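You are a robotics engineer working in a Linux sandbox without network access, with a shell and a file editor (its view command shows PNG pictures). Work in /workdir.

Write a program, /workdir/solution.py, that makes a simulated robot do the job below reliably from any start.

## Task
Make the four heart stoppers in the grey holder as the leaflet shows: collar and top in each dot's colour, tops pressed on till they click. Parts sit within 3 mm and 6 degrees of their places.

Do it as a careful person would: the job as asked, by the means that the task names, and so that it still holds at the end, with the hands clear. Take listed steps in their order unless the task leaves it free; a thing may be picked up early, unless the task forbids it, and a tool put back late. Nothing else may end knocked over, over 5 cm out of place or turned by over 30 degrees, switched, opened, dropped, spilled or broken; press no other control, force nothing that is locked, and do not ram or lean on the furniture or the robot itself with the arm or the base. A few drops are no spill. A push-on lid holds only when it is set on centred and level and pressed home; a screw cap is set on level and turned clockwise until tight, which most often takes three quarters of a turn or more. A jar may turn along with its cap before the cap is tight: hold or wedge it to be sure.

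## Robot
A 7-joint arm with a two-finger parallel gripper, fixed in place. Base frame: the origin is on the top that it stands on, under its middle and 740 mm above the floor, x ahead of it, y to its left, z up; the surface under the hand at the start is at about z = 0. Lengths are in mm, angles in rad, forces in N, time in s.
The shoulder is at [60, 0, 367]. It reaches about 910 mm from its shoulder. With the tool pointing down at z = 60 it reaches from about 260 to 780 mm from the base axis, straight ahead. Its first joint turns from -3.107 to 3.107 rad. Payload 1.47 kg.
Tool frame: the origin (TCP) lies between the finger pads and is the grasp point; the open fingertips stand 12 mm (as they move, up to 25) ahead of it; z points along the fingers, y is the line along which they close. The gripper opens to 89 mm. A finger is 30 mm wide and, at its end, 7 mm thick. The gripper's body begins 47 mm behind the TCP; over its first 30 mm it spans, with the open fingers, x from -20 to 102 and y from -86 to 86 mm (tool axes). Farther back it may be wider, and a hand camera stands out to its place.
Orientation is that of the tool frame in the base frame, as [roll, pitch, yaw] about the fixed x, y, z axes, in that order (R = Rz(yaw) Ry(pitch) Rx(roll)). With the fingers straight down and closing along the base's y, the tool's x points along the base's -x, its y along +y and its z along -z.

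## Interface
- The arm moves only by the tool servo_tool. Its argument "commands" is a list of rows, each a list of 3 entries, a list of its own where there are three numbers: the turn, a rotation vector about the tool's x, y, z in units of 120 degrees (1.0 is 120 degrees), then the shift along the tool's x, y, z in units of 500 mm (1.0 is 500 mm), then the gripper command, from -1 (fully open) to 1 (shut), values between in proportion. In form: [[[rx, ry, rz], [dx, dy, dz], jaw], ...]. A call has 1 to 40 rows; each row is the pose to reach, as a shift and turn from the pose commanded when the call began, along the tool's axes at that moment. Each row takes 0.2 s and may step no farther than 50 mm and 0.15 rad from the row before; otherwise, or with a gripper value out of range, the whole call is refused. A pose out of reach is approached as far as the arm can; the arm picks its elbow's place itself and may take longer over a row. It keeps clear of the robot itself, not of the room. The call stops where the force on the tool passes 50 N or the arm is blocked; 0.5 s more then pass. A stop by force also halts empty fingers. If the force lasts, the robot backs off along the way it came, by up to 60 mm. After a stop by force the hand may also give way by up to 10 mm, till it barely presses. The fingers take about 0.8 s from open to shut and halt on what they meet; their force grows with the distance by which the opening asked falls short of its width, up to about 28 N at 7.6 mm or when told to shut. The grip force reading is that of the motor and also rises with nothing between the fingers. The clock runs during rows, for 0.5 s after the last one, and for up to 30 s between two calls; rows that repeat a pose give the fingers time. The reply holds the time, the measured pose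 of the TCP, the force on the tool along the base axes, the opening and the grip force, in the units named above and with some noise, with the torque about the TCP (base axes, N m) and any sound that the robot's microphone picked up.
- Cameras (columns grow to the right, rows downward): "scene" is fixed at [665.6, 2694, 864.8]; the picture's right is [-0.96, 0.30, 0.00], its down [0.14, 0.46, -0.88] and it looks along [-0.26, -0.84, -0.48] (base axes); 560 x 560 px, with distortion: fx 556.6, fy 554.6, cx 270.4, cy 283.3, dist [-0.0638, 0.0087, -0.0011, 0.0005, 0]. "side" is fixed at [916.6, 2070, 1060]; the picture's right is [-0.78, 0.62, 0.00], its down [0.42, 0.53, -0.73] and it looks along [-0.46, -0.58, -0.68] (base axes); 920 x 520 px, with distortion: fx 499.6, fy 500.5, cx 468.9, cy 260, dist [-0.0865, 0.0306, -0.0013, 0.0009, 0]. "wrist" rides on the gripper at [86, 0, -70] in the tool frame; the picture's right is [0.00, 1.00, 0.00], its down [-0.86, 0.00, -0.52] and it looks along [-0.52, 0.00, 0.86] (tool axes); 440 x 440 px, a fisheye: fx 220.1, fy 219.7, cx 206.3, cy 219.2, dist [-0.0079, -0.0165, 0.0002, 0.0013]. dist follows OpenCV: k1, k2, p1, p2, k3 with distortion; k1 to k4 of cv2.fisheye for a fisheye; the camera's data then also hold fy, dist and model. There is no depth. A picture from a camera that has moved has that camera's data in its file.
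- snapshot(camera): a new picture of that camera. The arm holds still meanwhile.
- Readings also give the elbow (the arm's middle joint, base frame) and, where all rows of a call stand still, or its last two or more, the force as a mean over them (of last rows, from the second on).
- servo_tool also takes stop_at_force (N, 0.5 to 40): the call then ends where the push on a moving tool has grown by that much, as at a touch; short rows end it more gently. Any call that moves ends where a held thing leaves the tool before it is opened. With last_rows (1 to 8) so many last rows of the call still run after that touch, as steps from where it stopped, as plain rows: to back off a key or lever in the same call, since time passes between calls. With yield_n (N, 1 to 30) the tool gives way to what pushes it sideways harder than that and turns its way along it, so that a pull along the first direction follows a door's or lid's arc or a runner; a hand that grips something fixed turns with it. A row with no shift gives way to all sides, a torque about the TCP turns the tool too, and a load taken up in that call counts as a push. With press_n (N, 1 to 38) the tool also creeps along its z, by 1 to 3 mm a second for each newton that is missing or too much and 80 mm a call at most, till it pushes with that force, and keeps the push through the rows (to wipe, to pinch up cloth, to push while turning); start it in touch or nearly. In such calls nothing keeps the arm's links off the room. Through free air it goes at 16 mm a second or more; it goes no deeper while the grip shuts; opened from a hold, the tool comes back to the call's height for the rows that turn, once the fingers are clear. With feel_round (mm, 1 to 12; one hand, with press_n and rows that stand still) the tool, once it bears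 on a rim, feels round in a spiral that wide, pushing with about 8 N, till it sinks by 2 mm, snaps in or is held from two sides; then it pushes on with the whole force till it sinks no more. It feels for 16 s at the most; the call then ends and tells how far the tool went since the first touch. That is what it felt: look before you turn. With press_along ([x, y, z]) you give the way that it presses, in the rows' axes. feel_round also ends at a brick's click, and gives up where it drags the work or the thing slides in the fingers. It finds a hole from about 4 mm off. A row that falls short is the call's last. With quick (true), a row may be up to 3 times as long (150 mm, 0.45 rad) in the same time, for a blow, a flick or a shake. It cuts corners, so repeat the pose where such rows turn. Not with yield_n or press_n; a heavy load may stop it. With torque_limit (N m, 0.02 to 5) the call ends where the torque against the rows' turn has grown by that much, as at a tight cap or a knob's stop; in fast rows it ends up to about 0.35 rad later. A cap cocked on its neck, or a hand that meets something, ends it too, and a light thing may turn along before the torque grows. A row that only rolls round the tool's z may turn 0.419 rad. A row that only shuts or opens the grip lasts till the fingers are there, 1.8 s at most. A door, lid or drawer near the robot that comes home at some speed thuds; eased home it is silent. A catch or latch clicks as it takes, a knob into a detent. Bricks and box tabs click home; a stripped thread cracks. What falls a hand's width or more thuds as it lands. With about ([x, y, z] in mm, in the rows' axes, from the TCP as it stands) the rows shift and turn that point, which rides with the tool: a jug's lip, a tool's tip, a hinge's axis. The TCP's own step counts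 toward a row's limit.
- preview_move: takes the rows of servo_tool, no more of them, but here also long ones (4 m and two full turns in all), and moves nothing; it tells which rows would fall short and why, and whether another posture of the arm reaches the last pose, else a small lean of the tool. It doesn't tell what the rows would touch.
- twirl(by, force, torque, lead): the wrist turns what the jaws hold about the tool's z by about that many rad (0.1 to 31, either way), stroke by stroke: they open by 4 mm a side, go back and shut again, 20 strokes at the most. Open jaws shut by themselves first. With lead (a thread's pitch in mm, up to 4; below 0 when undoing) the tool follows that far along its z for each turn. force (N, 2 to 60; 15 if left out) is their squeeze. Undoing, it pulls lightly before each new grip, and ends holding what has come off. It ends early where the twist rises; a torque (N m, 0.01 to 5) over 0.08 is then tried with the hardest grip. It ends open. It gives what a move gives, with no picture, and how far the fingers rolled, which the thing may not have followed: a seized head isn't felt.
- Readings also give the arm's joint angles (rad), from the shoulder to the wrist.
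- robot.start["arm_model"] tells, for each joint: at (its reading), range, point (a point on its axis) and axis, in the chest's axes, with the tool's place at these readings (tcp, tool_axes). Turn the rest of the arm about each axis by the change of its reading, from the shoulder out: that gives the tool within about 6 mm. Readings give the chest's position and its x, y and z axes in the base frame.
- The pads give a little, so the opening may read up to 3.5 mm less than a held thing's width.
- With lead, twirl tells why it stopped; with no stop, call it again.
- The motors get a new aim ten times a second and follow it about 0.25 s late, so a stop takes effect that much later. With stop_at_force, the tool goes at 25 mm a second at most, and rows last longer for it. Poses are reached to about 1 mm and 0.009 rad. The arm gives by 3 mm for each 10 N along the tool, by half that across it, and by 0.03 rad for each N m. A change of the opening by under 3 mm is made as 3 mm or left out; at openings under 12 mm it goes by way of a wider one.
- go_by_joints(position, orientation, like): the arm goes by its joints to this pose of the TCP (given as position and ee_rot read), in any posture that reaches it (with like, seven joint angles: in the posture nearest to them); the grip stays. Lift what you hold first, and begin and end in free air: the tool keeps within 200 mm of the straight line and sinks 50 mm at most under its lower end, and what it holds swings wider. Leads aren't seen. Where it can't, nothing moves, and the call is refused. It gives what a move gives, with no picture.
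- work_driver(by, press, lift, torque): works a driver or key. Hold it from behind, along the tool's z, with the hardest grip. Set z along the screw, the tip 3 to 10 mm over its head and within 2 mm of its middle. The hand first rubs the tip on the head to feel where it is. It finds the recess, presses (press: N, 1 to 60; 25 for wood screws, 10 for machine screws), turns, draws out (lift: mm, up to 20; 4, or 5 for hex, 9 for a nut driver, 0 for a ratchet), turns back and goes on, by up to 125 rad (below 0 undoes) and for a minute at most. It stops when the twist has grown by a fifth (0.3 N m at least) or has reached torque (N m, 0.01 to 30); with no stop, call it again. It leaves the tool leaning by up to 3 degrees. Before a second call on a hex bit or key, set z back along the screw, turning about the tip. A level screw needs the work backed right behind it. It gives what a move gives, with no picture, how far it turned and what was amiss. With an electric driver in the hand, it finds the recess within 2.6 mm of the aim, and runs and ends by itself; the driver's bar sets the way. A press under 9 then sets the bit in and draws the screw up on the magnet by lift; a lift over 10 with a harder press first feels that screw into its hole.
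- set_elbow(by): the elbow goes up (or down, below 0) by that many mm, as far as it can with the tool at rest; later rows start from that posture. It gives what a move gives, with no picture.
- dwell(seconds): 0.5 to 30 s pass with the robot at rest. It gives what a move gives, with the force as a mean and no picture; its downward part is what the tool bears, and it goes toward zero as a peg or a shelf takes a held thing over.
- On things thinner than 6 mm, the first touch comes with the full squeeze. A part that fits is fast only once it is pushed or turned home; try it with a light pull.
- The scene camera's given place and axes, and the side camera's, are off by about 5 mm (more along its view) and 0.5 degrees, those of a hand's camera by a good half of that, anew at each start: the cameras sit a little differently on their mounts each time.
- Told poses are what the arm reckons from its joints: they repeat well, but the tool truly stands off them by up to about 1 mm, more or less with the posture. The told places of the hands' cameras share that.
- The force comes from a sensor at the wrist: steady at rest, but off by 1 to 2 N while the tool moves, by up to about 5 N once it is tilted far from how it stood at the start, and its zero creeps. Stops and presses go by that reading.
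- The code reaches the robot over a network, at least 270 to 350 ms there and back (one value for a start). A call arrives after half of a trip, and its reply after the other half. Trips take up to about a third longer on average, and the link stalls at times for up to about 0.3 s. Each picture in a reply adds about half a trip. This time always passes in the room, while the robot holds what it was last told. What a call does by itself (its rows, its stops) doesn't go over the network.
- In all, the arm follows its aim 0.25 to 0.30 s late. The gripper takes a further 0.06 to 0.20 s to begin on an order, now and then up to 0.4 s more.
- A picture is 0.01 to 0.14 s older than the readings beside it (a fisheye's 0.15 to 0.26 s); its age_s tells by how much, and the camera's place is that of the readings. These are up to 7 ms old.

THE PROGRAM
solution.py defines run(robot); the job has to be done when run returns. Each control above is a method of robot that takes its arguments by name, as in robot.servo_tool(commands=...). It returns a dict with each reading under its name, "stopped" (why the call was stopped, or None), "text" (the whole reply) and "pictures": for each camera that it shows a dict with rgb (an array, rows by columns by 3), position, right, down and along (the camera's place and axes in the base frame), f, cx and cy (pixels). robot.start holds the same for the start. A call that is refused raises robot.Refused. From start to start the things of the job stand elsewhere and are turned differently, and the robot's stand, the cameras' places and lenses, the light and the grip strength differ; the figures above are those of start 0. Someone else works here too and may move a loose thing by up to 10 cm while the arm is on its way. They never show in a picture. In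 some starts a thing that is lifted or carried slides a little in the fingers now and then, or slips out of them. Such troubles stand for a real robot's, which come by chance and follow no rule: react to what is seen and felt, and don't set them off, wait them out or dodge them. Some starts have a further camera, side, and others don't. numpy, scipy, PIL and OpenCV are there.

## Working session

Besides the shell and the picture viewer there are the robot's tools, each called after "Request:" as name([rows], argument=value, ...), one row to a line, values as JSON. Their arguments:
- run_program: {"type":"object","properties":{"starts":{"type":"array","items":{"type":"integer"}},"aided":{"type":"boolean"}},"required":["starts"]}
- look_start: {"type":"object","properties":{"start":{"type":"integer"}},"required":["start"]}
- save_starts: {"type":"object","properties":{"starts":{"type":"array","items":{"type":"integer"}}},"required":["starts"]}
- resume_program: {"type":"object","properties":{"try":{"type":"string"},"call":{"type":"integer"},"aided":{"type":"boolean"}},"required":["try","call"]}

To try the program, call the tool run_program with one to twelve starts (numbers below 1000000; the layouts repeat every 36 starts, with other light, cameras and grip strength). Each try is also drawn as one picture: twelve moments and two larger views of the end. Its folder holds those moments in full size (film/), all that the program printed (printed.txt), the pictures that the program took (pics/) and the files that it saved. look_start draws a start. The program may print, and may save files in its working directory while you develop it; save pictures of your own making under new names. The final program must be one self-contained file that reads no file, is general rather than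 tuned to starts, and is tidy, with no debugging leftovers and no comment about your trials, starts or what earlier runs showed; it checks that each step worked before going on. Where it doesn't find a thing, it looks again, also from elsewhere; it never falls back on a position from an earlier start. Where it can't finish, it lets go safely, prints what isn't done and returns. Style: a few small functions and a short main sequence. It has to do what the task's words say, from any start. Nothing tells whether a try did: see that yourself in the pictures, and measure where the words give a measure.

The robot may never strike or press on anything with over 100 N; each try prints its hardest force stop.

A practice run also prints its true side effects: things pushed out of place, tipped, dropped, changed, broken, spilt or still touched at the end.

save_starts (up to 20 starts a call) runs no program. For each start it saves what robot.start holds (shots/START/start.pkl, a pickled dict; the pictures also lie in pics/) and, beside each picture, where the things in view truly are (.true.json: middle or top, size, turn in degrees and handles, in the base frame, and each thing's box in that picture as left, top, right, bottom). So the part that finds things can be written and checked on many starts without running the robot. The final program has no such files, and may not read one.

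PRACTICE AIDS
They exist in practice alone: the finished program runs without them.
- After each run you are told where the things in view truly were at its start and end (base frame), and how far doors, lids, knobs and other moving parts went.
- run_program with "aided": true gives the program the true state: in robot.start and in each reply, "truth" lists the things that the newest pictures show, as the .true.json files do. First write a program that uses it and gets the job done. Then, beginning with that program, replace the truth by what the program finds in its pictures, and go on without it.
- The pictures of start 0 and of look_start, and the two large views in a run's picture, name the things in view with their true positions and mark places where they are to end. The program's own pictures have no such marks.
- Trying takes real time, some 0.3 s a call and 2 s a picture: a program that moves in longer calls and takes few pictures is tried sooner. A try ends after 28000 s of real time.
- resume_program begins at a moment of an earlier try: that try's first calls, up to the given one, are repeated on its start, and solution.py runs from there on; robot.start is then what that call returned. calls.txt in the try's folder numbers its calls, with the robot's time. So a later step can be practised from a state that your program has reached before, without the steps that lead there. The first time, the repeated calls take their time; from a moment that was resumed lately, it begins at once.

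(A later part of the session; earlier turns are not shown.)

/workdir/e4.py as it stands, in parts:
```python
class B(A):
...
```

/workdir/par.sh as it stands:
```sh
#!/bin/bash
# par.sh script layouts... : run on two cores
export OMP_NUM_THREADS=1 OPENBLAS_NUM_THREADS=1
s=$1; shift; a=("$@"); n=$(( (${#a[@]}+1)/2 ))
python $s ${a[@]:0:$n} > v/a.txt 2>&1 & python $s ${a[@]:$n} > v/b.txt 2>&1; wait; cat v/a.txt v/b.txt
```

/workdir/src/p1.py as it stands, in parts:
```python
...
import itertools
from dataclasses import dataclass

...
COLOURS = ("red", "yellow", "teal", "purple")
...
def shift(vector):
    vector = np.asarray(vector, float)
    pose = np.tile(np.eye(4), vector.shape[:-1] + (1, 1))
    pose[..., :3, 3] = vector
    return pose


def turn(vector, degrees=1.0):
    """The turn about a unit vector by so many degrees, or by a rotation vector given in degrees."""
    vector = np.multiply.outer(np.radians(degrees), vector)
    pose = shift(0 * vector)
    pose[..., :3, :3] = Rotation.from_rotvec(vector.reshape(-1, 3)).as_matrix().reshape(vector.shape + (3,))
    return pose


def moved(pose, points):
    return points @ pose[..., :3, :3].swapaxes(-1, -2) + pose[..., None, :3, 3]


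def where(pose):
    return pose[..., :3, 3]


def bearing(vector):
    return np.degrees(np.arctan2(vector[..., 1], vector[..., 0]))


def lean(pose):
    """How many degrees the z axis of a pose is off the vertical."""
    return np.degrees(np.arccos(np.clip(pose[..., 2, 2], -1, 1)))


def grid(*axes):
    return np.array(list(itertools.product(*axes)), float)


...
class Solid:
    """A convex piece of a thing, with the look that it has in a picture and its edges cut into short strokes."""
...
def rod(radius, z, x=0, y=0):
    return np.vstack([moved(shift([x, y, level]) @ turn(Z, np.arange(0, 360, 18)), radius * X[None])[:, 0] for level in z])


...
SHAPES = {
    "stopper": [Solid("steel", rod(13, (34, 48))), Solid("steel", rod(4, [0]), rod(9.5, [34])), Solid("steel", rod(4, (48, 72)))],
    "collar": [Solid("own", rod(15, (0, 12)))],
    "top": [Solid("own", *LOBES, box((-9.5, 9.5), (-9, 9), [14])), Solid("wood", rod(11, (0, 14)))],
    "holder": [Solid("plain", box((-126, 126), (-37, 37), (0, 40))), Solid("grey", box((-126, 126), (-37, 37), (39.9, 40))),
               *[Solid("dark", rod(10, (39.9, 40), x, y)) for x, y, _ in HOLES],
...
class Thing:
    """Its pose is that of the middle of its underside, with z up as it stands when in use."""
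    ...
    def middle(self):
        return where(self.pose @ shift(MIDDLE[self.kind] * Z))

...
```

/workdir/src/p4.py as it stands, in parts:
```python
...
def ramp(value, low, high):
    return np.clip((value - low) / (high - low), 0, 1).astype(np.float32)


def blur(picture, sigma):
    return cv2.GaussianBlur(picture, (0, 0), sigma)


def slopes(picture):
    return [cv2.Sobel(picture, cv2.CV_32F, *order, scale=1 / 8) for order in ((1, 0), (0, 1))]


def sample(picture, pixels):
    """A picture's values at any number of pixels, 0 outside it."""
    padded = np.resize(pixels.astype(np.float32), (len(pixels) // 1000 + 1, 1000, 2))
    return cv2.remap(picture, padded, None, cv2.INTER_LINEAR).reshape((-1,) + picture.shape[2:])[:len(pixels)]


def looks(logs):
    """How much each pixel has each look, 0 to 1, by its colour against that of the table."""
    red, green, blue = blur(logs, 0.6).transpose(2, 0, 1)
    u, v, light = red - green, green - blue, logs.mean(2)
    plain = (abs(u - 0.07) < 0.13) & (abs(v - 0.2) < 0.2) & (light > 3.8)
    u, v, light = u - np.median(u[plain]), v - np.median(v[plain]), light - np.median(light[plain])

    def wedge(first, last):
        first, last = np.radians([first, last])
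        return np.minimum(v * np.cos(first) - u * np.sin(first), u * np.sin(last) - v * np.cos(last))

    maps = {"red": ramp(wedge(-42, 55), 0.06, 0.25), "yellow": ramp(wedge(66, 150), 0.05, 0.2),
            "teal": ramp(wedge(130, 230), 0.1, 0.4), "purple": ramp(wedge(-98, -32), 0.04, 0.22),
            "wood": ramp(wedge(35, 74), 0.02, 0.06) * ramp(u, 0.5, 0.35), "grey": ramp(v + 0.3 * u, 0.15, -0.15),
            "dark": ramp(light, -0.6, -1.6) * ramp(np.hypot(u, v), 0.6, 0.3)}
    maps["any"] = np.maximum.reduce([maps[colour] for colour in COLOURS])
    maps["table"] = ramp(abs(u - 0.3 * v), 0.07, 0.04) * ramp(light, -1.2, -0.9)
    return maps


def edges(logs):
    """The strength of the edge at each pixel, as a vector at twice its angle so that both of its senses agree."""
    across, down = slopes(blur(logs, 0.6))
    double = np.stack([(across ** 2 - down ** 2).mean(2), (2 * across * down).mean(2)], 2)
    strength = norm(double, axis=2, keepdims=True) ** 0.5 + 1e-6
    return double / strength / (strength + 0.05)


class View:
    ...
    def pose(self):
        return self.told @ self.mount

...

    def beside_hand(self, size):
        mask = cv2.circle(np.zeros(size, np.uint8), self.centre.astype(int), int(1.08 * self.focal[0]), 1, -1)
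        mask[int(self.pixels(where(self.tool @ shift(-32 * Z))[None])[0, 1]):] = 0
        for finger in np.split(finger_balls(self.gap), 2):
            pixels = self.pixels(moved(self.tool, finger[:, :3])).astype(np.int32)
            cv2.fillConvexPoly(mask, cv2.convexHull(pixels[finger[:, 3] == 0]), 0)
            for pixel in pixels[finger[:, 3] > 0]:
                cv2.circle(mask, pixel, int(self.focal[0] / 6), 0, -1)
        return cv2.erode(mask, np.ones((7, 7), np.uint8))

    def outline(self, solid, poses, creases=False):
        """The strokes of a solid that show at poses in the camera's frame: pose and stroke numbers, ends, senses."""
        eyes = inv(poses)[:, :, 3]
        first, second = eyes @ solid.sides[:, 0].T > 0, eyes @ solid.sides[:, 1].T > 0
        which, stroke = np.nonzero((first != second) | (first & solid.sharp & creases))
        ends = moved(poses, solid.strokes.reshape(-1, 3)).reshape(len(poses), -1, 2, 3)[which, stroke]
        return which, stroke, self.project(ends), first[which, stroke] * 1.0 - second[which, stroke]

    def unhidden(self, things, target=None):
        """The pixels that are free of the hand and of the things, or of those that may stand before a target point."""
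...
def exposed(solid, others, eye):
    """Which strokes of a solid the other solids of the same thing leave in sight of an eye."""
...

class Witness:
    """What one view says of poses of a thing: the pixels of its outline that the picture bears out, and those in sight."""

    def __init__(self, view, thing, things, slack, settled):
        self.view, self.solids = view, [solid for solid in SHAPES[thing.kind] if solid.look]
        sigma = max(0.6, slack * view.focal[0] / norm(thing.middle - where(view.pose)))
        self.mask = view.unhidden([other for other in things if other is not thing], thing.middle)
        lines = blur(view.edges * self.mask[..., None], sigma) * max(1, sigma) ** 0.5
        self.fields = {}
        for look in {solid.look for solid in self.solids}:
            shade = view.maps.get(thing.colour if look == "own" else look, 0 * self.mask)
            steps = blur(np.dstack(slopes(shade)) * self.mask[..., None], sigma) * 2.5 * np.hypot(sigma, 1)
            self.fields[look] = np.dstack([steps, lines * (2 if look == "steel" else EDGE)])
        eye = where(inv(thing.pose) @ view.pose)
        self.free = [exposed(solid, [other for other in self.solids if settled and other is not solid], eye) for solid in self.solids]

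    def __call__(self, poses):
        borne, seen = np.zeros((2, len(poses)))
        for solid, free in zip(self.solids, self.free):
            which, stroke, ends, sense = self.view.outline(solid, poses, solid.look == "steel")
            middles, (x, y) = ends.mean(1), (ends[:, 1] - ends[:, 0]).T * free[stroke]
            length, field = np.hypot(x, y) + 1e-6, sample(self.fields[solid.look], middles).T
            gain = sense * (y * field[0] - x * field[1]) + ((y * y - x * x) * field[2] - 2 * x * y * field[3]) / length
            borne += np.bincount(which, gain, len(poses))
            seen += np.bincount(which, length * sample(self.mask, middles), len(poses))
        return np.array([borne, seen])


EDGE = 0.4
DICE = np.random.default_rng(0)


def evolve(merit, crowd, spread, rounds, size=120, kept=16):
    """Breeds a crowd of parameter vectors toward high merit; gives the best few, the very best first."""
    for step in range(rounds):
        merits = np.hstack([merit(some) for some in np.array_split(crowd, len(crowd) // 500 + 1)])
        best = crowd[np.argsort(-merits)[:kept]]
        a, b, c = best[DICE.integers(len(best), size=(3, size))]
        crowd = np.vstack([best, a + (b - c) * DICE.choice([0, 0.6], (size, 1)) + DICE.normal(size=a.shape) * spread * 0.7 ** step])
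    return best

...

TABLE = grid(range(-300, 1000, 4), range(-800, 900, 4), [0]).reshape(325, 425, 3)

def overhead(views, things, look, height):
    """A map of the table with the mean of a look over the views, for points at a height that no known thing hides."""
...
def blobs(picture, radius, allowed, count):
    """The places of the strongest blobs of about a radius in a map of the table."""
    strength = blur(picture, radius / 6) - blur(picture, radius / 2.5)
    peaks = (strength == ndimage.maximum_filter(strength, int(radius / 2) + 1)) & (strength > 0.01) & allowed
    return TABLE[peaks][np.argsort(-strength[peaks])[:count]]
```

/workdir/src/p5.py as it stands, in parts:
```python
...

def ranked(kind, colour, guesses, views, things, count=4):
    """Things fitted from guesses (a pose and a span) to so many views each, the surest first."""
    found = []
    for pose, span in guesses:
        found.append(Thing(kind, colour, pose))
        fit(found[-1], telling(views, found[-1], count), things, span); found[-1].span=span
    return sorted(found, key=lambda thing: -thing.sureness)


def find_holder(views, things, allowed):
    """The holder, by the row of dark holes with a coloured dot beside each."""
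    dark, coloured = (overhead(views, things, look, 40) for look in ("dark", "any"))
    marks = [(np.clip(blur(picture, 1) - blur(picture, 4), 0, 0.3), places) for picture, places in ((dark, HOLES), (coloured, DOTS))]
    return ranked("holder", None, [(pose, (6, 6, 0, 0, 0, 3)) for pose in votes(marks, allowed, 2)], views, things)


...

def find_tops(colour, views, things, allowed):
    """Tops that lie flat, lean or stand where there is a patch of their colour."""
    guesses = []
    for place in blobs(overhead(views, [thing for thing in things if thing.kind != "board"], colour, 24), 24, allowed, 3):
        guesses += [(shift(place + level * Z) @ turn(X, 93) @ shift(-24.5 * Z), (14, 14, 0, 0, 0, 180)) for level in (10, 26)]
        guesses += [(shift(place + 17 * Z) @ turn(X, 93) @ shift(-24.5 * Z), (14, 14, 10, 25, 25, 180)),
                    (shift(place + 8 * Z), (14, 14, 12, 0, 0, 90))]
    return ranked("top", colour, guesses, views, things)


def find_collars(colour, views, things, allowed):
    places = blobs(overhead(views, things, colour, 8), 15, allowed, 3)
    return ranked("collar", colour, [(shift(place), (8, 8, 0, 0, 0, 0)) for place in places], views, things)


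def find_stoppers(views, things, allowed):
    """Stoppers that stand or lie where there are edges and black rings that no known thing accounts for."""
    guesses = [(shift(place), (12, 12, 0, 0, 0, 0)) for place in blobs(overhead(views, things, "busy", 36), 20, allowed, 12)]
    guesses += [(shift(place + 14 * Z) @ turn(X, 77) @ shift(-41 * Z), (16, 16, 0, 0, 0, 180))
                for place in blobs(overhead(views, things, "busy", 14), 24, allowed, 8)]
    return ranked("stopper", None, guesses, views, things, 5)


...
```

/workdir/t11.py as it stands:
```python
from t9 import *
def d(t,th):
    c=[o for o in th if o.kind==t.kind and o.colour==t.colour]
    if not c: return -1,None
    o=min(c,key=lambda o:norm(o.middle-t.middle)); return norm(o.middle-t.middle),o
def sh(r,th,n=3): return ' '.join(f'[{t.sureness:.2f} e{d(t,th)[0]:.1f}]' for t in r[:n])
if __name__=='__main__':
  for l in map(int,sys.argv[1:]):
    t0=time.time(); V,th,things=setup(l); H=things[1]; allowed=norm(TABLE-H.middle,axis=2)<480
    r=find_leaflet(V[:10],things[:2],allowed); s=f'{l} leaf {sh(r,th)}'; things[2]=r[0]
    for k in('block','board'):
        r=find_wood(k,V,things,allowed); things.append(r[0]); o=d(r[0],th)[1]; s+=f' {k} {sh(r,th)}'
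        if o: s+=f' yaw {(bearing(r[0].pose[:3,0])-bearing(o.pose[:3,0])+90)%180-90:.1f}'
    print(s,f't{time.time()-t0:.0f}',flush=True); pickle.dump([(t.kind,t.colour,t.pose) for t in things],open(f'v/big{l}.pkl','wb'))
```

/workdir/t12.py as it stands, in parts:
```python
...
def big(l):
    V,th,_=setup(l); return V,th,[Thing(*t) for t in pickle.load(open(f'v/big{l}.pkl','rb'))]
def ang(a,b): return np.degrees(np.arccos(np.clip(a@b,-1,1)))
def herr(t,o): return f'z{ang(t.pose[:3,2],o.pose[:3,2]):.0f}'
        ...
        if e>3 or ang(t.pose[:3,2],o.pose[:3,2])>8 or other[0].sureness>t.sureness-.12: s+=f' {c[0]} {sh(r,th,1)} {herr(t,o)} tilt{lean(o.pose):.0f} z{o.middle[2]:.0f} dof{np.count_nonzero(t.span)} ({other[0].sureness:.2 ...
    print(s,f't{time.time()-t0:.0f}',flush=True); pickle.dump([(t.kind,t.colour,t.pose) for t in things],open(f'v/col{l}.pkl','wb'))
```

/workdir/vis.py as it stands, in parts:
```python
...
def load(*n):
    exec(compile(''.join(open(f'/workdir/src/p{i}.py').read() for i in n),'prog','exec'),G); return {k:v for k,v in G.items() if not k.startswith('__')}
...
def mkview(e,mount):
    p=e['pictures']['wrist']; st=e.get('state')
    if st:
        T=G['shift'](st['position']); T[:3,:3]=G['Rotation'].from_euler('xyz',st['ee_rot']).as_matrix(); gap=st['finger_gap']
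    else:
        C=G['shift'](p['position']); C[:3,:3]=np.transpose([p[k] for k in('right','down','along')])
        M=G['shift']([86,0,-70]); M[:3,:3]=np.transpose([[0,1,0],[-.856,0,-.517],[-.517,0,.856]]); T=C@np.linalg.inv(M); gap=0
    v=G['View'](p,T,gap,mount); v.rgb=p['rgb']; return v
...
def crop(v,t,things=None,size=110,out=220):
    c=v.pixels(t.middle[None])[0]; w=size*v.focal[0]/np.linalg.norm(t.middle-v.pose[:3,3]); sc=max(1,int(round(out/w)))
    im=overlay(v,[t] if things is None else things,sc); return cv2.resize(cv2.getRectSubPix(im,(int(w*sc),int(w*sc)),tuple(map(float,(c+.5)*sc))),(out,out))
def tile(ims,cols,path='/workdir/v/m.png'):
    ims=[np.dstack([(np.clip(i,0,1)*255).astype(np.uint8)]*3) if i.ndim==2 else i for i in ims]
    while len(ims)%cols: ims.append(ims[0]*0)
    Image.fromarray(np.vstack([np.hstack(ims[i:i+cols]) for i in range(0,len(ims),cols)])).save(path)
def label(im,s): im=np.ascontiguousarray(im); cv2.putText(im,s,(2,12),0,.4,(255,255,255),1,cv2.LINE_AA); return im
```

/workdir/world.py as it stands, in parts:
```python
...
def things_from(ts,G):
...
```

```bash
cd /workdir && export OMP_NUM_THREADS=1 OPENBLAS_NUM_THREADS=1 && cat > t14.py <<'E'
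from t12 import *
import os
# hard tops: right-vs-wrong margin under variants
CASES={9:['red'],10:['yellow'],22:['purple'],23:['teal','purple'],28:['yellow'],6:['teal'],7:['teal'],14:['teal'],21:['purple'],26:['purple','teal'],3:['purple'],2:['red'],35:['teal','purple'],29:['red'],11:['teal'],25:['red']}
var=os.environ.get('VAR','')
lob=G['LOBES']; src=open('src/p4.py').read()
if 'n' in var: SHAPES['top'][:1]=[Solid('own',lob[0],box((-9.5,9.5),(-9,9),[14]),box([15],(-9,9),[19.3])),Solid('own',lob[1],box((-9.5,9.5),(-9,9),[14]),box([-15],(-9,9),[19.3]))]
if 'h' in var: SHAPES['top'].append(Solid('dark',rod(4,(0,.1))))
if 'e' in var: src=src.replace('(2 if look == "steel" else EDGE)','(2 if look == "steel" else 1.2 if look == "wood" else EDGE)').replace('solid.look == "steel")','solid.look in ("steel","wood"))')
if 'E' in var: src=src.replace('(2 if look == "steel" else EDGE)','(2 if look == "steel" else 1.2)').replace('solid.look == "steel")','solid.look in ("steel","wood"))')
if 'f' in var: src=src.replace('''            steps = blur''','''            if look == "own" and thing.kind == "top":
                shade = np.maximum(shade, ramp(blur(shade, 6 * view.focal[0] / norm(thing.middle - where(view.pose))), 0.02, 0.15) * (1 - cv2.morphologyEx(np.maximum(view.maps["wood"], view.maps["table"]), cv2.MORPH_CLOSE, np.ones((3,3),np.uint8))))
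            steps = blur''')
if 'a' in var: src=src.replace('''            steps = blur''','''            if look == "own" and thing.kind == "top":
                shade = cv2.morphologyEx(np.maximum(shade, ramp(blur(shade, 6 * view.focal[0] / norm(thing.middle - where(view.pose))), 0.02, 0.15) * view.maps["any"]), cv2.MORPH_CLOSE, np.ones((3,3),np.uint8))
            steps = blur''')
if 'w' in var: src=src.replace("sense * (y * field[0]","(1 if solid.look == 'own' else .5) * sense * (y * field[0]")
exec(src,G)
s=var+': '; M=[];Es=[]
for l,cs in CASES.items():
    V,th,things=big(l); things=[Thing(*t) for t in pickle.load(open(f'v/col{l}.pkl','rb'))]
    for c in cs:
        o=[t for t in th if t.kind=='top' and t.colour==c][0]; rest=[t for t in things if not(t.kind=='top' and t.colour==c)]
        r=find_tops(c,V,rest,norm(TABLE-o.middle*[1,1,0],axis=2)<30); good=[x for x in r if norm(x.middle-o.middle)<8 and ang(x.pose[:3,2],o.pose[:3,2])<25]; bad=[x for x in r if x not in good]
        g=good[0].sureness if good else 0; b=bad[0].sureness if bad else 0
        s+=f' {l}{c[0]} {g:.2f}/{b:.2f}'; M.append(g>b)
        if good: Es.append((norm(good[0].middle-o.middle),ang(good[0].pose[:3,2],o.pose[:3,2])))
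print(s,sum(M),np.mean(Es,0))
E
for p in "x n" "nhe nhE" "nhef nhea" "hef hea"; do set -- $p; VAR=$1 python t14.py & VAR=$2 python t14.py; wait; done
```

```text
x:  9r 0.60/0.47 10y 0.65/0.45 22p 0.56/0.38 23t 0.42/0.47 23p 0.00/0.36 28y 0.50/0.45 6t 0.33/0.37 7t 0.41/0.29 14t 0.44/0.16 21p 0.46/0.46 26p 0.52/0.28 26t 0.65/0.35 3p 0.57/0.40 2r 0.72/0.25 35t 0.43/0.26 35p 0.47/0.33 29r 0.75/0.39 11t 0.47/0.24 25r 0.68/0.36 15 [2.42 4.14]
n:  9r 0.00/0.50 10y 0.00/0.41 22p 0.59/0.14 23t 0.00/0.38 23p 0.42/0.25 28y 0.00/0.41 6t 0.00/0.39 7t 0.44/0.57 14t 0.00/0.35 21p 0.44/0.38 26p 0.50/0.29 26t 0.56/0.34 3p 0.55/0.36 2r 0.00/0.39 35t 0.00/0.28 35p 0.51/0.27 29r 0.61/0.34 11t 0.00/0.31 25r 0.58/0.36 9 [2.4  5.04]
nhE:  9r 0.00/0.71 10y 0.00/0.54 22p 0.87/0.53 23t 0.00/0.45 23p 0.62/0.50 28y 0.68/0.53 6t 0.00/0.62 7t 0.71/0.39 14t 0.00/0.52 21p 0.00/0.57 26p 0.70/0.45 26t 0.80/0.51 3p 0.00/0.63 2r 0.00/0.53 35t 0.00/0.50 35p 0.70/0.46 29r 0.79/0.45 11t 0.00/0.51 25r 0.00/0.61 8 [1.91 3.66]
nhe:  9r 0.00/0.53 10y 0.00/0.37 22p 0.63/0.37 23t 0.00/0.37 23p 0.46/0.39 28y 0.00/0.46 6t 0.00/0.46 7t 0.46/0.28 14t 0.00/0.39 21p 0.51/0.38 26p 0.53/0.33 26t 0.58/0.32 3p 0.00/0.48 2r 0.00/0.43 35t 0.00/0.35 35p 0.50/0.33 29r 0.60/0.34 11t 0.00/0.38 25r 0.60/0.30 9 [2.38 2.14]
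nhea:  9r 0.00/0.56 10y 0.63/0.43 22p 0.62/0.42 23t 0.00/0.40 23p 0.48/0.26 28y 0.00/0.41 6t 0.49/0.39 7t 0.57/0.51 14t 0.00/0.39 21p 0.50/0.38 26p 0.56/0.28 26t 0.61/0.35 3p 0.00/0.49 2r 0.00/0.43 35t 0.00/0.34 35p 0.49/0.35 29r 0.61/0.36 11t 0.00/0.37 25r 0.61/0.37 11 [1.54 1.87]
nhef:  9r 0.00/0.45 10y 0.64/0.38 22p 0.53/0.49 23t 0.00/0.49 23p 0.47/0.40 28y 0.00/0.44 6t 0.50/0.52 7t 0.81/0.23 14t 0.00/0.41 21p 0.00/0.58 26p 0.62/0.32 26t 0.81/0.52 3p 0.00/0.54 2r 0.00/0.45 35t 0.61/0.44 35p 0.45/0.43 29r 0.57/0.41 11t 0.00/0.49 25r 0.56/0.34 10 [2.3  3.46]
hef:  9r 0.00/0.47 10y 0.71/0.43 22p 0.00/0.50 23t 0.72/0.58 23p 0.00/0.42 28y 0.00/0.48 6t 0.49/0.45 7t 0.81/0.45 14t 0.64/0.45 21p 0.50/0.54 26p 0.66/0.54 26t 0.87/0.48 3p 0.00/0.53 2r 0.63/0.43 35t 0.69/0.42 35p 0.44/0.42 29r 0.66/0.43 11t 0.69/0.50 25r 0.65/0.40 13 [2.17 2.83]
hea:  9r 0.00/0.51 10y 0.70/0.44 22p 0.00/0.41 23t 0.51/0.40 23p 0.00/0.37 28y 0.00/0.47 6t 0.48/0.41 7t 0.57/0.35 14t 0.00/0.39 21p 0.55/0.40 26p 0.59/0.27 26t 0.67/0.37 3p 0.00/0.48 2r 0.75/0.43 35t 0.50/0.29 35p 0.50/0.37 29r 0.74/0.40 11t 0.53/0.37 25r 0.70/0.36 13 [1.7  1.33]
```

```bash
cd /workdir && export OMP_NUM_THREADS=1 OPENBLAS_NUM_THREADS=1 && python -m cProfile -s tottime t12.py 9 | head -24
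```

```text
9 collars | tops r [0.47 e17.4] z93 tilt93 z26 dof4 (0.46) y [0.76 e0.9] z9 tilt77 z18 dof6 (0.43) t17
         4924248 function calls (4906055 primitive calls) in 18.171 seconds

   Ordered by: internal time

   ncalls  tottime  percall  cumtime  percall filename:lineno(function)
     1712    2.165    0.001    2.182    0.001 _shape_base_impl.py:676(dstack)
    34173    1.753    0.000    1.753    0.000 {method 'reduce' of 'numpy.ufunc' objects}
    12632    1.667    0.000    2.028    0.000 prog:424(project)
    24770    1.618    0.000    1.630    0.000 prog:41(moved)
      456    1.380    0.003    5.610    0.012 prog:487(__init__)
     1296    1.043    0.001    1.043    0.001 {GaussianBlur}
     3104    0.894    0.000    6.924    0.002 prog:500(__call__)
     8632    0.876    0.000    4.488    0.001 prog:443(outline)
        8    0.690    0.086    3.266    0.408 prog:563(overhead)
    12024    0.514    0.000    0.514    0.000 {remap}
    29560    0.437    0.000    0.670    0.000 _linalg.py:557(inv)
      584    0.402    0.001    2.038    0.003 prog:451(unhidden)
     1616    0.346    0.000    0.346    0.000 {Sobel}
    12632    0.249    0.000    0.328    0.000 _polynomial_impl.py:711(polyval)
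   122767    0.221    0.000    0.500    0.000 shape_base.py:220(vstack)
     8648    0.207    0.000    0.207    0.000 {method 'nonzero' of 'numpy.ndarray' objects}
   122767    0.170    0.000    0.243    0.000 shape_base.py:80(atleast_2d)
   178094    0.150    0.000    0.150    0.000 {method 'astype' of 'numpy.ndarray' objects}
```

```bash
cd /workdir && export OMP_NUM_THREADS=1 OPENBLAS_NUM_THREADS=1 && python - <<'E'
s=open('src/p4.py').read()
a=s.index('class Witness'); b=s.index('TABLE = grid')
s=s[:a]+'''class Witness:
    """What one view says of poses of a thing: how many pixels of its outline it bears out, and how many it shows."""

    def __init__(self, view, thing, things, reach):
        self.view, self.solids, self.scale = view, [solid for solid in SHAPES[thing.kind] if solid.look], view.scale(thing.middle)
        pixels = view.pixels(moved(thing.pose, np.vstack([solid.points for solid in self.solids])))
        pixels = pixels.clip(0, view.open.shape[::-1]), 8 + reach * self.scale
        self.corner, far = (pixels[0].min(0) - pixels[1]).clip(0).astype(int), (pixels[0].max(0) + pixels[1]).astype(int)
        window = np.s_[self.corner[1]:far[1], self.corner[0]:far[0]]
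        self.mask = view.unhidden([other for other in things if other is not thing], thing.middle)[window]
        shades = {name: shade[window] for name, shade in view.maps.items()}
        shades["own"] = shades.get(thing.colour)
        if thing.kind == "top":
            marbled = np.maximum(shades["own"], shades["any"] * ramp(blur(shades["own"], 6 * self.scale), 0.02, 0.15))
            shades["own"] = cv2.morphologyEx(marbled, cv2.MORPH_CLOSE, np.ones((3, 3)))
        self.sharp = {look: np.dstack([*slopes(shades.get(look, 0 * self.mask)), view.edges[window] * EDGES.get(look, 0.4)]) * self.mask[..., None]
                      for look in {solid.look for solid in self.solids}}

    def focus(self, pose, slack):
        """Gets ready for poses near this one that are off by about the slack."""
        sigma, eye = max(0.6, slack * self.scale), where(inv(pose) @ self.view.pose)
        gains = np.repeat([2.5 * np.hypot(sigma, 1), max(1, sigma) ** 0.5], 2).astype(np.float32)
        self.fields = {look: blur(field, sigma) * gains for look, field in self.sharp.items()}
        self.free = [exposed(solid, [other for other in self.solids if other is not solid], eye) for solid in self.solids]

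    def __call__(self, poses):
        borne, seen = np.zeros((2, len(poses)))
        for solid, free in zip(self.solids, self.free):
            which, stroke, ends, sense = self.view.outline(solid, poses, solid.look in EDGES)
            middles, (x, y) = (ends[:, 0] + ends[:, 1]) / 2 - self.corner, (ends[:, 1] - ends[:, 0]).T * free[stroke]
            length, field = np.hypot(x, y) + 1e-6, sample(self.fields[solid.look], middles).T
            gain = sense * (y * field[0] - x * field[1]) + ((y * y - x * x) * field[2] - 2 * x * y * field[3]) / length
            borne += np.bincount(which, gain, len(poses))
            seen += np.bincount(which, length * sample(self.mask, middles), len(poses))
        return np.array([borne, seen])


EDGES = {"steel": 2, "neck": 1.2}
DICE = np.random.default_rng(0)


def evolve(merit, crowd, spread, rounds, size=70, kept=10):
    """Breeds a crowd of parameter vectors toward high merit; gives the best few, the very best first."""
    for step in range(rounds):
        best = crowd[np.argsort(-merit(crowd))[:kept]]
        a, b, c = best[DICE.integers(len(best), size=(3, size))]
        crowd = np.vstack([best, a + (b - c) * DICE.choice([0, 0.6], (size, 1)) + DICE.normal(size=a.shape) * spread * 0.7 ** step])
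    return best


def varied(thing, changes):
    """The thing's pose changed about its middle by shifts x, y, z, leans about x and y, and a turn about z."""
    rotation = turn(Z, changes[:, 5]) @ turn(changes[:, 3:] * [1, 1, 0])
    return shift(thing.middle + changes[:, :3]) @ rotation @ shift(-thing.middle) @ thing.pose


def telling(views, thing, count):
    """The views that show the place of a thing best."""
    near = thing.middle + grid(*[(-1, 0, 1)] * 3) * (SHAPES[thing.kind][0].high[0] + 5)
    worth = np.array([sample(view.open, view.pixels(near)).mean() * view.scale(thing.middle) for view in views])
    return [views[index] for index in np.argsort(-worth)[:count] if worth[index] > 0]


def fit(guess, views, things, span):
    """The thing where the views bear it out best, within about a span of changes from a guess, and how sure that is."""
    span, size = np.array(span, float), norm(SHAPES[guess.kind][0].high - SHAPES[guess.kind][0].low)
    witnesses = [Witness(view, guess, things, 2 * span[:3].max() + size / 4) for view in views]

    def support(changes):
        poses = varied(guess, changes)
        return sum((witness(inv(witness.view.pose) @ poses) for witness in witnesses), np.zeros((2, len(poses))))

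    crowd, slack = np.vstack([np.zeros(6), DICE.uniform(-span, span, (150, 6))]), min(span[:3].max() / 4, size / 16)
    spread = np.minimum(span / 2, np.repeat([slack, np.degrees(4 * slack / size)], 3))
    for scale in (1, 0.4, 0.15):
        for witness in witnesses:
            witness.focus(varied(guess, crowd[:1])[0], slack * scale)
        crowd = evolve(lambda changes: support(changes)[0], crowd, spread * scale, 2 + np.count_nonzero(span))
    borne, seen = support(crowd[:1])[:, 0]
    return replace(guess, pose=varied(guess, crowd[:1])[0], sureness=borne / (seen + 50))


'''+s[b:]
s=s.replace('''    def beside_hand(self''','''    def scale(self, point):
        """About how many pixels a mm takes up at a point."""
        return self.focal[0] / norm(point - where(self.pose))

    def beside_hand(self''')
s=s.replace('''    maps["any"] =''','''    maps["neck"], maps["any"] = maps["wood"],''')
open('src/p4.py','w').write(s)
s=open('src/p1.py').read()
s=s.replace('import dataclass','import dataclass, replace').replace('Solid("wood", rod(11, (0, 14)))]','Solid("neck", rod(11, (0, 14))), Solid("dark", rod(4, (0, 0.1)))]')
open('src/p1.py','w').write(s)
s=open('src/p5.py').read()
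a=s.index('def ranked'); b=s.index('def find_holder')
s=s[:a]+'''def ranked(kind, colour, guesses, views, things, count=4):
    """Things fitted from guesses (a pose and a span) to so many views each, the surest first."""
    guesses = [(Thing(kind, colour, pose), span) for pose, span in guesses]
    found = [fit(guess, telling(views, guess, count), things, span) for guess, span in guesses]
    for f, g in zip(found, guesses): f.span = g[1]
    return sorted(found, key=lambda thing: -thing.sureness)


'''+s[b:]
a=s.index('def find_tops'); b=s.index('def find_collars')
s=s[:a]+'''def find_tops(colour, views, things, allowed):
    """Tops that lie flat, lean or stand where there is a patch of their colour."""
    guesses, lying = [], turn(X, 93) @ shift(-31 * Z)
    for place in blobs(overhead(views, [thing for thing in things if thing.kind != "board"], colour, 24), 24, allowed, 2):
        guesses += [(shift(place + 19 * Z) @ turn(Z, angle) @ lying, (9, 9, 10, 20, 20, 22)) for angle in range(0, 360, 45)]
        guesses += [(shift(place + 8 * Z) @ turn(Z, angle), (12, 12, 10, 0, 0, 30)) for angle in (0, 60, 120)]
    return ranked("top", colour, guesses, views, things)


'''+s[b:]
open('src/p5.py','w').write(s)
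s=open('t14.py').read()
a=s.index("if 'h' in var"); b=s.index("exec(src,G)")
s=s[:a]+'''if 'E' in var: src=src.replace('"neck": 1.2','"neck": 2')
if 'e' in var: src=src.replace('"neck": 1.2','"neck": .6')
if 'o' in var: src=src.replace('EDGES.get(look, 0.4)','EDGES.get(look, 0.9)')
if 'c' in var: src=src.replace('"neck": 1.2','"neck": 1.2,"own":.6')
'''+s[b:]
s=s.replace("print(s,","print(s,round(time.process_time()),")
open('t14.py','w').write(s)
E
for p in "x n" "E o" "e c"; do set -- $p; VAR=$1 python t14.py & VAR=$2 python t14.py; wait; done
```

```text
x:  9r 0.69/0.51 10y 0.71/0.46 22p 0.65/0.45 23t 0.53/0.40 23p 0.49/0.39 28y 0.57/0.47 6t 0.47/0.43 7t 0.57/0.31 14t 0.56/0.39 21p 0.55/0.50 26p 0.59/0.41 26t 0.70/0.40 3p 0.60/0.52 2r 0.75/0.44 35t 0.50/0.36 35p 0.51/0.40 29r 0.74/0.48 11t 0.53/0.37 25r 0.70/0.43 57 19 [1.77 2.69]
n:  9r 0.60/0.57 10y 0.63/0.44 22p 0.60/0.47 23t 0.49/0.42 23p 0.48/0.37 28y 0.56/0.46 6t 0.47/0.41 7t 0.57/0.30 14t 0.51/0.38 21p 0.49/0.50 26p 0.56/0.37 26t 0.64/0.46 3p 0.55/0.52 2r 0.65/0.44 35t 0.42/0.38 35p 0.50/0.38 29r 0.65/0.43 11t 0.48/0.35 25r 0.61/0.44 69 18 [1.61 3.42]
E:  9r 0.78/0.57 10y 0.80/0.50 22p 0.73/0.52 23t 0.58/0.44 23p 0.57/0.43 28y 0.58/0.53 6t 0.53/0.45 7t 0.62/0.41 14t 0.62/0.44 21p 0.68/0.56 26p 0.68/0.49 26t 0.79/0.50 3p 0.68/0.54 2r 0.86/0.48 35t 0.59/0.41 35p 0.58/0.45 29r 0.81/0.55 11t 0.62/0.42 25r 0.80/0.42 56 19 [1.76 2.45]
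o:  9r 0.83/0.61 10y 0.83/0.57 22p 0.81/0.54 23t 0.68/0.50 23p 0.58/0.46 28y 0.66/0.55 6t 0.61/0.50 7t 0.73/0.60 14t 0.70/0.49 21p 0.66/0.60 26p 0.71/0.49 26t 0.82/0.49 3p 0.72/0.55 2r 0.90/0.54 35t 0.63/0.46 35p 0.63/0.51 29r 0.87/0.61 11t 0.66/0.46 25r 0.82/0.54 56 19 [1.54 2.09]
e:  9r 0.61/0.51 10y 0.64/0.46 22p 0.60/0.40 23t 0.50/0.39 23p 0.43/0.35 28y 0.55/0.45 6t 0.44/0.37 7t 0.53/0.46 14t 0.52/0.34 21p 0.47/0.46 26p 0.53/0.37 26t 0.66/0.38 3p 0.54/0.46 2r 0.67/0.43 35t 0.43/0.32 35p 0.45/0.37 29r 0.69/0.46 11t 0.47/0.35 25r 0.62/0.40 57 19 [1.85 3.12]
c:  9r 0.63/0.45 10y 0.65/0.46 22p 0.63/0.43 23t 0.53/0.39 23p 0.45/0.35 28y 0.52/0.44 6t 0.44/0.34 7t 0.56/0.30 14t 0.56/0.38 21p 0.54/0.46 26p 0.57/0.36 26t 0.64/0.40 3p 0.54/0.44 2r 0.71/0.42 35t 0.49/0.34 35p 0.50/0.41 29r 0.69/0.43 11t 0.53/0.35 25r 0.65/0.37 61 19 [1.48 1.95]
```

```bash
cd /workdir && export OMP_NUM_THREADS=1 OPENBLAS_NUM_THREADS=1 && sed -i 's/EDGES = {"steel": 2, "neck": 1.2}/EDGES = {"steel": 2, "neck": 2, "own": 0.8}/' src/p4.py && ./par.sh t12.py $(seq 0 35) && cat > t15.py <<'E'
from t12 import *
# mean side picture of upright stoppers
acc={0:[],1:[]}
for l in range(1,36):
    if l in (8,31): continue
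    mount=pickle.load(open(f'v/cal{l}.pkl','rb'))[0]; V=[mkview(e,mount) for e in log(l)[10:14]]; th=things_from(LAY[l],G)
    for t in th:
        if t.kind=='stopper' and t.upright:
            for v in V:
                e=where(v.pose)-t.middle; el=np.degrees(np.arctan2(e[2],norm(e[:2])))
                if el<48 and norm(e)<330:
                    P=grid(np.arange(90,-15,-.2),np.arange(-25,25,.2),[0])[:,[2,1,0]]
                    px=v.pixels(moved(t.pose[:,:]*1@inv(turn(Z,bearing(t.pose[:3,0])))@turn(Z,bearing(e)),P)).astype(np.float32).reshape(525,250,2)
                    if sample(v.open,px[::20,::20].reshape(-1,2)).min()<1: continue
                    im=cv2.remap(v.rgb,px,None,cv2.INTER_CUBIC).astype(np.float32); acc[int(el>42)].append(im/np.median(im))
print([len(a) for a in acc.values()])
ims=[(np.median(a,0)*130).clip(0,255).astype(np.uint8) for a in acc.values()]
for im in ims:
    for k in range(0,525,50): im[k,::6]=(0,255,255); im[::6,(k+25)%250]=(0,255,255)
tile([cv2.resize(i,None,fx=1.5,fy=1.5) for i in ims],2)
E
python t15.py
```

```text
1 collars | tops t17
2 collars t [1.08 e0.8] [0.45 e779.3] | tops t18
3 collars y [1.08 e0.9] [0.51 e671.6] | tops y [0.91 e3.1] z1 tilt93 z10 dof6 (0.58) t [0.71 e3.1] z6 tilt93 z10 dof6 (0.39) t18
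Traceback (most recent call last):
  File "/workdir/t12.py", line 16, in <module>
    r=find_tops(c,V,things,allowed); t=r[0]; things.append(t); e,o=d(t,th)
                                       ~^^^
IndexError: list index out of range
18 collars | tops y [0.74 e3.0] z6 tilt117 z21 dof6 (0.66) t18
19 collars | tops t18
20 collars r [0.65 e1.1] [0.39 e274.0] y [1.18 e0.9] [0.47 e330.6] | tops t19
21 collars t [0.30 e415.5] | tops t18
22 collars y [1.05 e1.5] [0.45 e233.9] | tops t18
23 collars | tops t19
24 collars y [0.64 e0.4] [0.35 e99.4] | tops t18
25 collars | tops t18
26 collars | tops t19
27 collars | tops t18
28 collars t [0.92 e1.3] [0.46 e699.5] | tops r [0.75 e3.7] z1 tilt89 z18 dof6 (0.52) y [0.60 e1.9] z12 tilt93 z26 dof6 (0.56) t18
29 collars t [1.17 e0.5] [0.51 e540.8] | tops r [0.63 e871.8] z82 tilt93 z10 dof6 (0.53) t16
30 collars y [1.01 e0.7] [0.49 e150.5] t [1.00 e0.4] [0.48 e626.7] | tops t16
32 collars y [0.96 e0.5] [0.54 e125.3] | tops p [0.74 e0.6] z8 tilt82 z14 dof6 (0.49) t18
33 collars r [1.05 e0.2] [0.49 e721.9] | tops t18
34 collars | tops y [0.75 e1.8] z4 tilt93 z10 dof6 (0.64) t18
35 collars y [0.99 e1.0] [0.54 e407.2] | tops t18
[43, 26]
```

View /workdir/v/m.png

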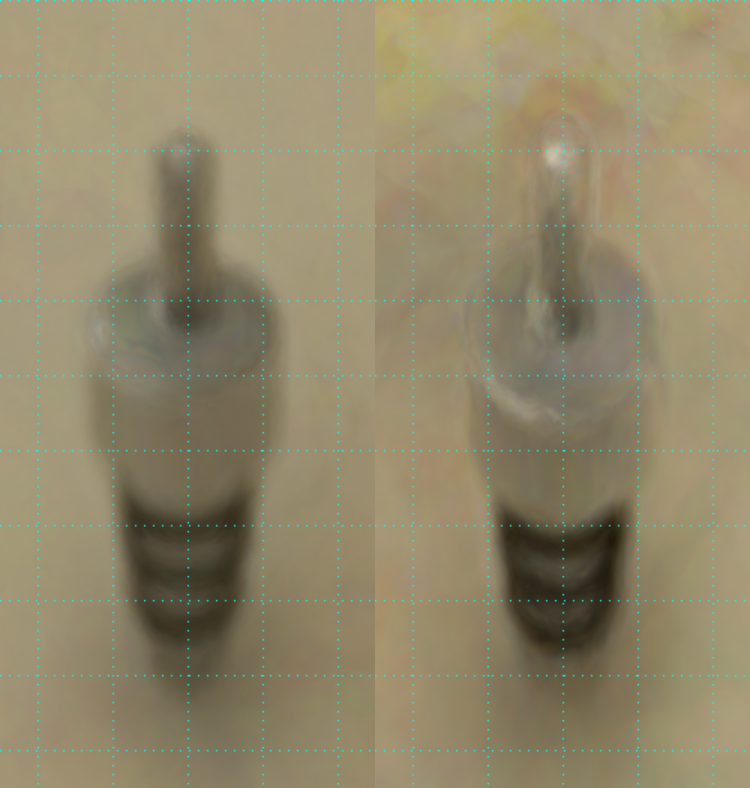

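```bash
cd /workdir && export OMP_NUM_THREADS=1 OPENBLAS_NUM_THREADS=1 && python - <<'E'
s=open('src/p1.py').read()
s=s.replace('''Solid("steel", rod(4, [0]), rod(9.5, [34])), Solid("steel", rod(4, (48, 72)))],''','''Solid("steel", rod(4, (48, 72))),
                Solid("dark", rod(7.3, [11]), rod(9.5, [28])), Solid(None, rod(5, [0]), rod(9.5, [34]))],''')
open('src/p1.py','w').write(s)
s=open('src/p5.py').read()
s=s.replace('''if thing.kind != "board"], colour, 24), 24, allowed, 2)''','''if thing.kind not in ("board", "collar")], colour, 24), 24, allowed, 4)''')
open('src/p5.py','w').write(s)
E
cat > t16.py <<'E'
from t12 import *
for l in map(int,sys.argv[1:]):
    if l in (0,8,31): continue
    t0=time.time(); V,th,things=big(l); H=things[1]; allowed=(norm(TABLE-H.middle,axis=2)<580)&(norm(TABLE-SHOULDER,axis=2)<900); s=f'{l} collars'
    for c in COLOURS:
        r=find_collars(c,V,things,allowed)
        if not(r[0].sureness>.8 and d(r[0],th)[0]<3 and (len(r)<2 or r[1].sureness<.55)): s+=f' {c[0]} {sh(r,th,2)}'
        if r and r[0].sureness>.6: things.append(r[0])
    s+=' | tops'
    for c in COLOURS:
        r=find_tops(c,V,things,allowed); t=r[0]; things.append(t); e,o=d(t,th)
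        other=[x for x in r if norm(x.middle-t.middle)>15 or ang(x.pose[:3,2],t.pose[:3,2])>40]
        if e>3.5 or ang(t.pose[:3,2],o.pose[:3,2])>8 or other[0].sureness>t.sureness-.12: s+=f' {c[0]} {sh(r,th,1)} {herr(t,o)} tilt{lean(o.pose):.0f} z{o.middle[2]:.0f} ({other[0].sureness:.2f} e{d(other[0],th)[0]:.0f})'
    pickle.dump([(t.kind,t.colour,t.pose) for t in things],open(f'v/col{l}.pkl','wb'))
    r=find_stoppers(V,things,allowed); keep=[]
    for t in r:
        if all(norm(t.middle-k.middle)>30 for k in keep): keep.append(t)
    s+=' | st '+sh(keep,th,6)
    print(s,f't{time.time()-t0:.0f}',flush=True)
E
./par.sh t16.py $(seq 0 35)
```

```text
1 collars | tops | st [0.67 e0.7] [0.67 e0.7] [0.39 e1.2] [0.28 e53.1] [0.23 e350.9] [0.22 e542.9] t35
2 collars | tops | st [0.70 e0.6] [0.66 e0.9] [0.66 e1.6] [0.38 e1.5] [0.32 e232.5] [0.24 e577.2] t36
3 collars | tops | st [0.66 e0.8] [0.64 e0.9] [0.60 e1.4] [0.49 e0.2] [0.31 e206.3] [0.28 e200.0] t32
4 collars t [0.69 e0.8] [0.28 e38.2] | tops | st [0.66 e0.3] [0.60 e0.5] [0.59 e0.9] [0.35 e1.2] [0.32 e261.0] [0.24 e309.7] t27
5 collars | tops y [0.63 e2.2] z8 tilt84 z15 (0.62 e323) | st [0.63 e1.6] [0.57 e1.3] [0.42 e0.2] [0.29 e358.1] [0.27 e226.6] [0.24 e319.8] t32
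6 collars r [0.71 e2.0] [0.40 e602.1] | tops r [0.70 e1.9] z0 tilt120 z20 (0.61 e737) t [0.53 e3.6] z0 tilt0 z41 (0.49 e346) | st [0.65 e1.1] [0.57 e0.7] [0.52 e2.8] [0.44 e0.5] [0.28 e243.3] [0.28 e491.1] t34
7 collars | tops | st [0.73 e1.4] [0.59 e0.5] [0.46 e0.0] [0.41 e0.9] [0.30 e41.5] [0.22 e259.4] t39
9 collars | tops y [0.88 e1.0] z10 tilt77 z18 (0.59 e161) | st [0.60 e0.8] [0.57 e0.8] [0.57 e1.2] [0.52 e2.0] [0.28 e236.0] [0.26 e176.2] t29
10 collars r [0.96 e1.7] [0.55 e662.1] | tops | st [0.70 e1.5] [0.69 e1.5] [0.66 e0.8] [0.33 e289.5] [0.30 e263.4] [0.25 e639.0] t33
11 collars | tops | st [0.66 e0.9] [0.57 e0.6] [0.55 e1.7] [0.25 e179.4] [0.22 e410.0] [0.21 e138.7] t33
12 collars | tops r [0.77 e1.9] z5 tilt93 z26 (0.69 e756) | st [0.69 e1.5] [0.68 e1.0] [0.68 e0.4] [0.61 e0.9] [0.31 e280.8] [0.28 e436.7] t32
13 collars | tops | st [0.50 e0.9] [0.39 e0.3] [0.38 e0.9] [0.36 e0.6] [0.28 e336.4] [0.21 e346.0] t36
14 collars | tops | st [0.70 e1.1] [0.65 e1.4] [0.64 e0.8] [0.29 e214.2] [0.28 e163.6] [0.19 e554.5] t33
15 collars | tops | st [0.64 e1.0] [0.55 e0.0] [0.51 e1.1] [0.38 e1.8] [0.24 e29.7] [0.18 e477.5] t30
16 collars | tops r [0.78 e0.8] z10 tilt109 z23 (0.59 e815) | st [0.62 e0.1] [0.58 e0.2] [0.55 e0.5] [0.49 e0.8] [0.25 e165.6] [0.24 e279.3] t29
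17 collars | tops | st [0.68 e1.8] [0.62 e1.5] [0.58 e1.4] [0.41 e1.5] [0.30 e242.8] [0.23 e259.8] t31
18 collars | tops y [0.74 e3.1] z6 tilt117 z21 (0.66 e375) p [0.66 e3.7] z9 tilt93 z10 (0.49 e135) | st [0.57 e0.5] [0.54 e0.4] [0.50 e0.3] [0.40 e1.1] [0.30 e213.7] [0.27 e236.9] t33
19 collars | tops | st [0.66 e0.2] [0.53 e0.7] [0.46 e1.7] [0.28 e47.0] [0.25 e228.0] [0.21 e488.9] t33
20 collars r [0.65 e0.9] [0.39 e273.9] | tops | st [0.72 e1.8] [0.68 e1.9] [0.53 e1.5] [0.40 e1.8] [0.28 e121.8] [0.28 e300.5] t35
21 collars t [0.30 e415.5] | tops | st [0.50 e0.9] [0.48 e1.4] [0.40 e10.6] [0.33 e2.1] [0.25 e47.3] [0.24 e411.9] t29
22 collars | tops | st [0.74 e0.8] [0.61 e0.6] [0.53 e0.8] [0.46 e0.1] [0.28 e255.4] [0.26 e34.9] t32
23 collars | tops p [0.56 e1.8] z2 tilt96 z26 (0.51 e432) | st [0.70 e1.1] [0.65 e1.1] [0.52 e1.3] [0.45 e1.2] [0.31 e317.7] [0.28 e185.1] t36
24 collars y [0.64 e0.3] [0.35 e99.3] | tops r [0.75 e0.9] z1 tilt93 z26 (0.64 e814) | st [0.74 e0.5] [0.69 e0.4] [0.63 e0.4] [0.62 e0.1] [0.30 e232.7] [0.26 e240.8] t37
25 collars | tops | st [0.58 e1.9] [0.48 e3.0] [0.45 e2.9] [0.25 e339.1] [0.24 e220.9] [0.21 e288.5] t30
26 collars | tops | st [0.57 e1.0] [0.54 e0.3] [0.50 e0.7] [0.32 e0.7] [0.32 e248.6] [0.21 e37.5] t35
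27 collars | tops | st [0.59 e1.0] [0.56 e0.5] [0.56 e1.0] [0.31 e232.5] [0.26 e305.9] [0.24 e516.1] t34
28 collars | tops r [0.75 e3.3] z1 tilt89 z18 (0.67 e332) y [0.61 e1.9] z12 tilt93 z26 (0.57 e157) | st [0.68 e1.6] [0.64 e0.7] [0.55 e1.5] [0.49 e1.8] [0.21 e210.0] [0.21 e209.0] t32
29 collars | tops r [0.64 e871.7] z82 tilt93 z10 (0.62 e936) | st [0.70 e0.3] [0.69 e0.4] [0.64 e0.7] [0.30 e344.7] [0.27 e166.0] [0.27 e341.8] t34
30 collars | tops p [0.73 e3.1] z8 tilt93 z10 (0.50 e13) | st [0.57 e0.9] [0.37 e214.2] [0.31 e0.9] [0.26 e265.9] [0.24 e211.6] [0.21 e488.9] t33
32 collars | tops | st [0.74 e0.7] [0.69 e0.7] [0.66 e1.1] [0.50 e0.6] [0.26 e116.8] [0.21 e506.5] t33
33 collars | tops | st [0.99 e1.0] [0.68 e0.5] [0.65 e0.1] [0.32 e505.7] [0.31 e236.1] [0.28 e483.9] t30
34 collars | tops y [0.75 e1.8] z3 tilt93 z10 (0.64 e76) | st [0.69 e1.2] [0.63 e1.1] [0.59 e1.1] [0.59 e2.1] [0.31 e332.1] [0.24 e228.6] t28
35 collars | tops | st [0.63 e0.4] [0.53 e1.5] [0.50 e0.2] [0.39 e9.8] [0.26 e293.5] [0.25 e170.3] t31
```

```bash
cd /workdir && export OMP_NUM_THREADS=1 OPENBLAS_NUM_THREADS=1 && cat > t17.py <<'E'
from t12 import *
ims=[]
for l in (1,5,10,11,14,19,25,27,29,30,33,21,35):
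    V,th,_=big(l); things=[Thing(*t) for t in pickle.load(open(f'v/col{l}.pkl','rb'))]; H=things[1]; allowed=(norm(TABLE-H.middle,axis=2)<580)&(norm(TABLE-SHOULDER,axis=2)<900)
    m=overhead(V,things,'busy',36); B=blobs(m,20,allowed,60)
    for t in th:
        if t.kind=='stopper':
            dd=norm(B[:,:2]-t.middle[:2],axis=1); f=fit(t,telling(V,t,5),things,(4,4,0,0,0,0))
            if dd.min()>10 or dd.argmin()>=12 or f.sureness<.36:
                print(l,t.middle.round(),'seed',dd.argmin(),dd.min().round(),'fit',round(f.sureness,2),round(lean(t.pose)))
                c=((t.middle[:2]+[300,800])/4); ims.append(np.vstack([label(crop(v,t,[],200,150),f'{l}') for v in (telling(V,t,3)*3)[:3]]+[np.dstack([(cv2.resize(cv2.getRectSubPix(m,(50,50),(c[1],c[0])),(150,150)).clip(0,1)*255).astype(np.uint8)]*3)]))
tile(ims[:12],12)
E
python t17.py
```

```text
1 [259. 499.  41.] seed 12 1.0 fit 0.55 0
5 [652.  39.  41.] seed 0 16.0 fit 0.42 0
5 [238. 117.  41.] seed 12 4.0 fit 0.54 0
10 [586.  48.  41.] seed 17 2.0 fit 0.6 0
11 [364. 125.  41.] seed 6 19.0 fit 0.57 0
11 [122. 270.  41.] seed 15 3.0 fit 0.52 0
14 [381. 247.  41.] seed 14 3.0 fit 0.68 0
19 [586. 396.  41.] seed 14 4.0 fit 0.58 0
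25 [499.  33.  41.] seed 12 4.0 fit 0.54 0
25 [748. 124.  41.] seed 0 16.0 fit 0.44 0
27 [523. 110.  41.] seed 18 2.0 fit 0.51 0
29 [225. 237.  41.] seed 17 1.0 fit 0.52 0
30 [371. 556.  41.] seed 2 5.0 fit 0.31 0
30 [160. 431.  41.] seed 12 5.0 fit 0.55 0
30 [  8. 378.  41.] seed 13 2.0 fit 0.64 0
33 [212. -56.  41.] seed 2 13.0 fit 0.99 0
33 [243.  21.  41.] seed 12 5.0 fit 0.6 0
21 [144. 514.  14.] seed 11 20.0 fit 0.17 77
21 [495. 590.  41.] seed 0 15.0 fit 0.33 0
35 [ 647. -313.   14.] seed 0 20.0 fit 0.21 77
```

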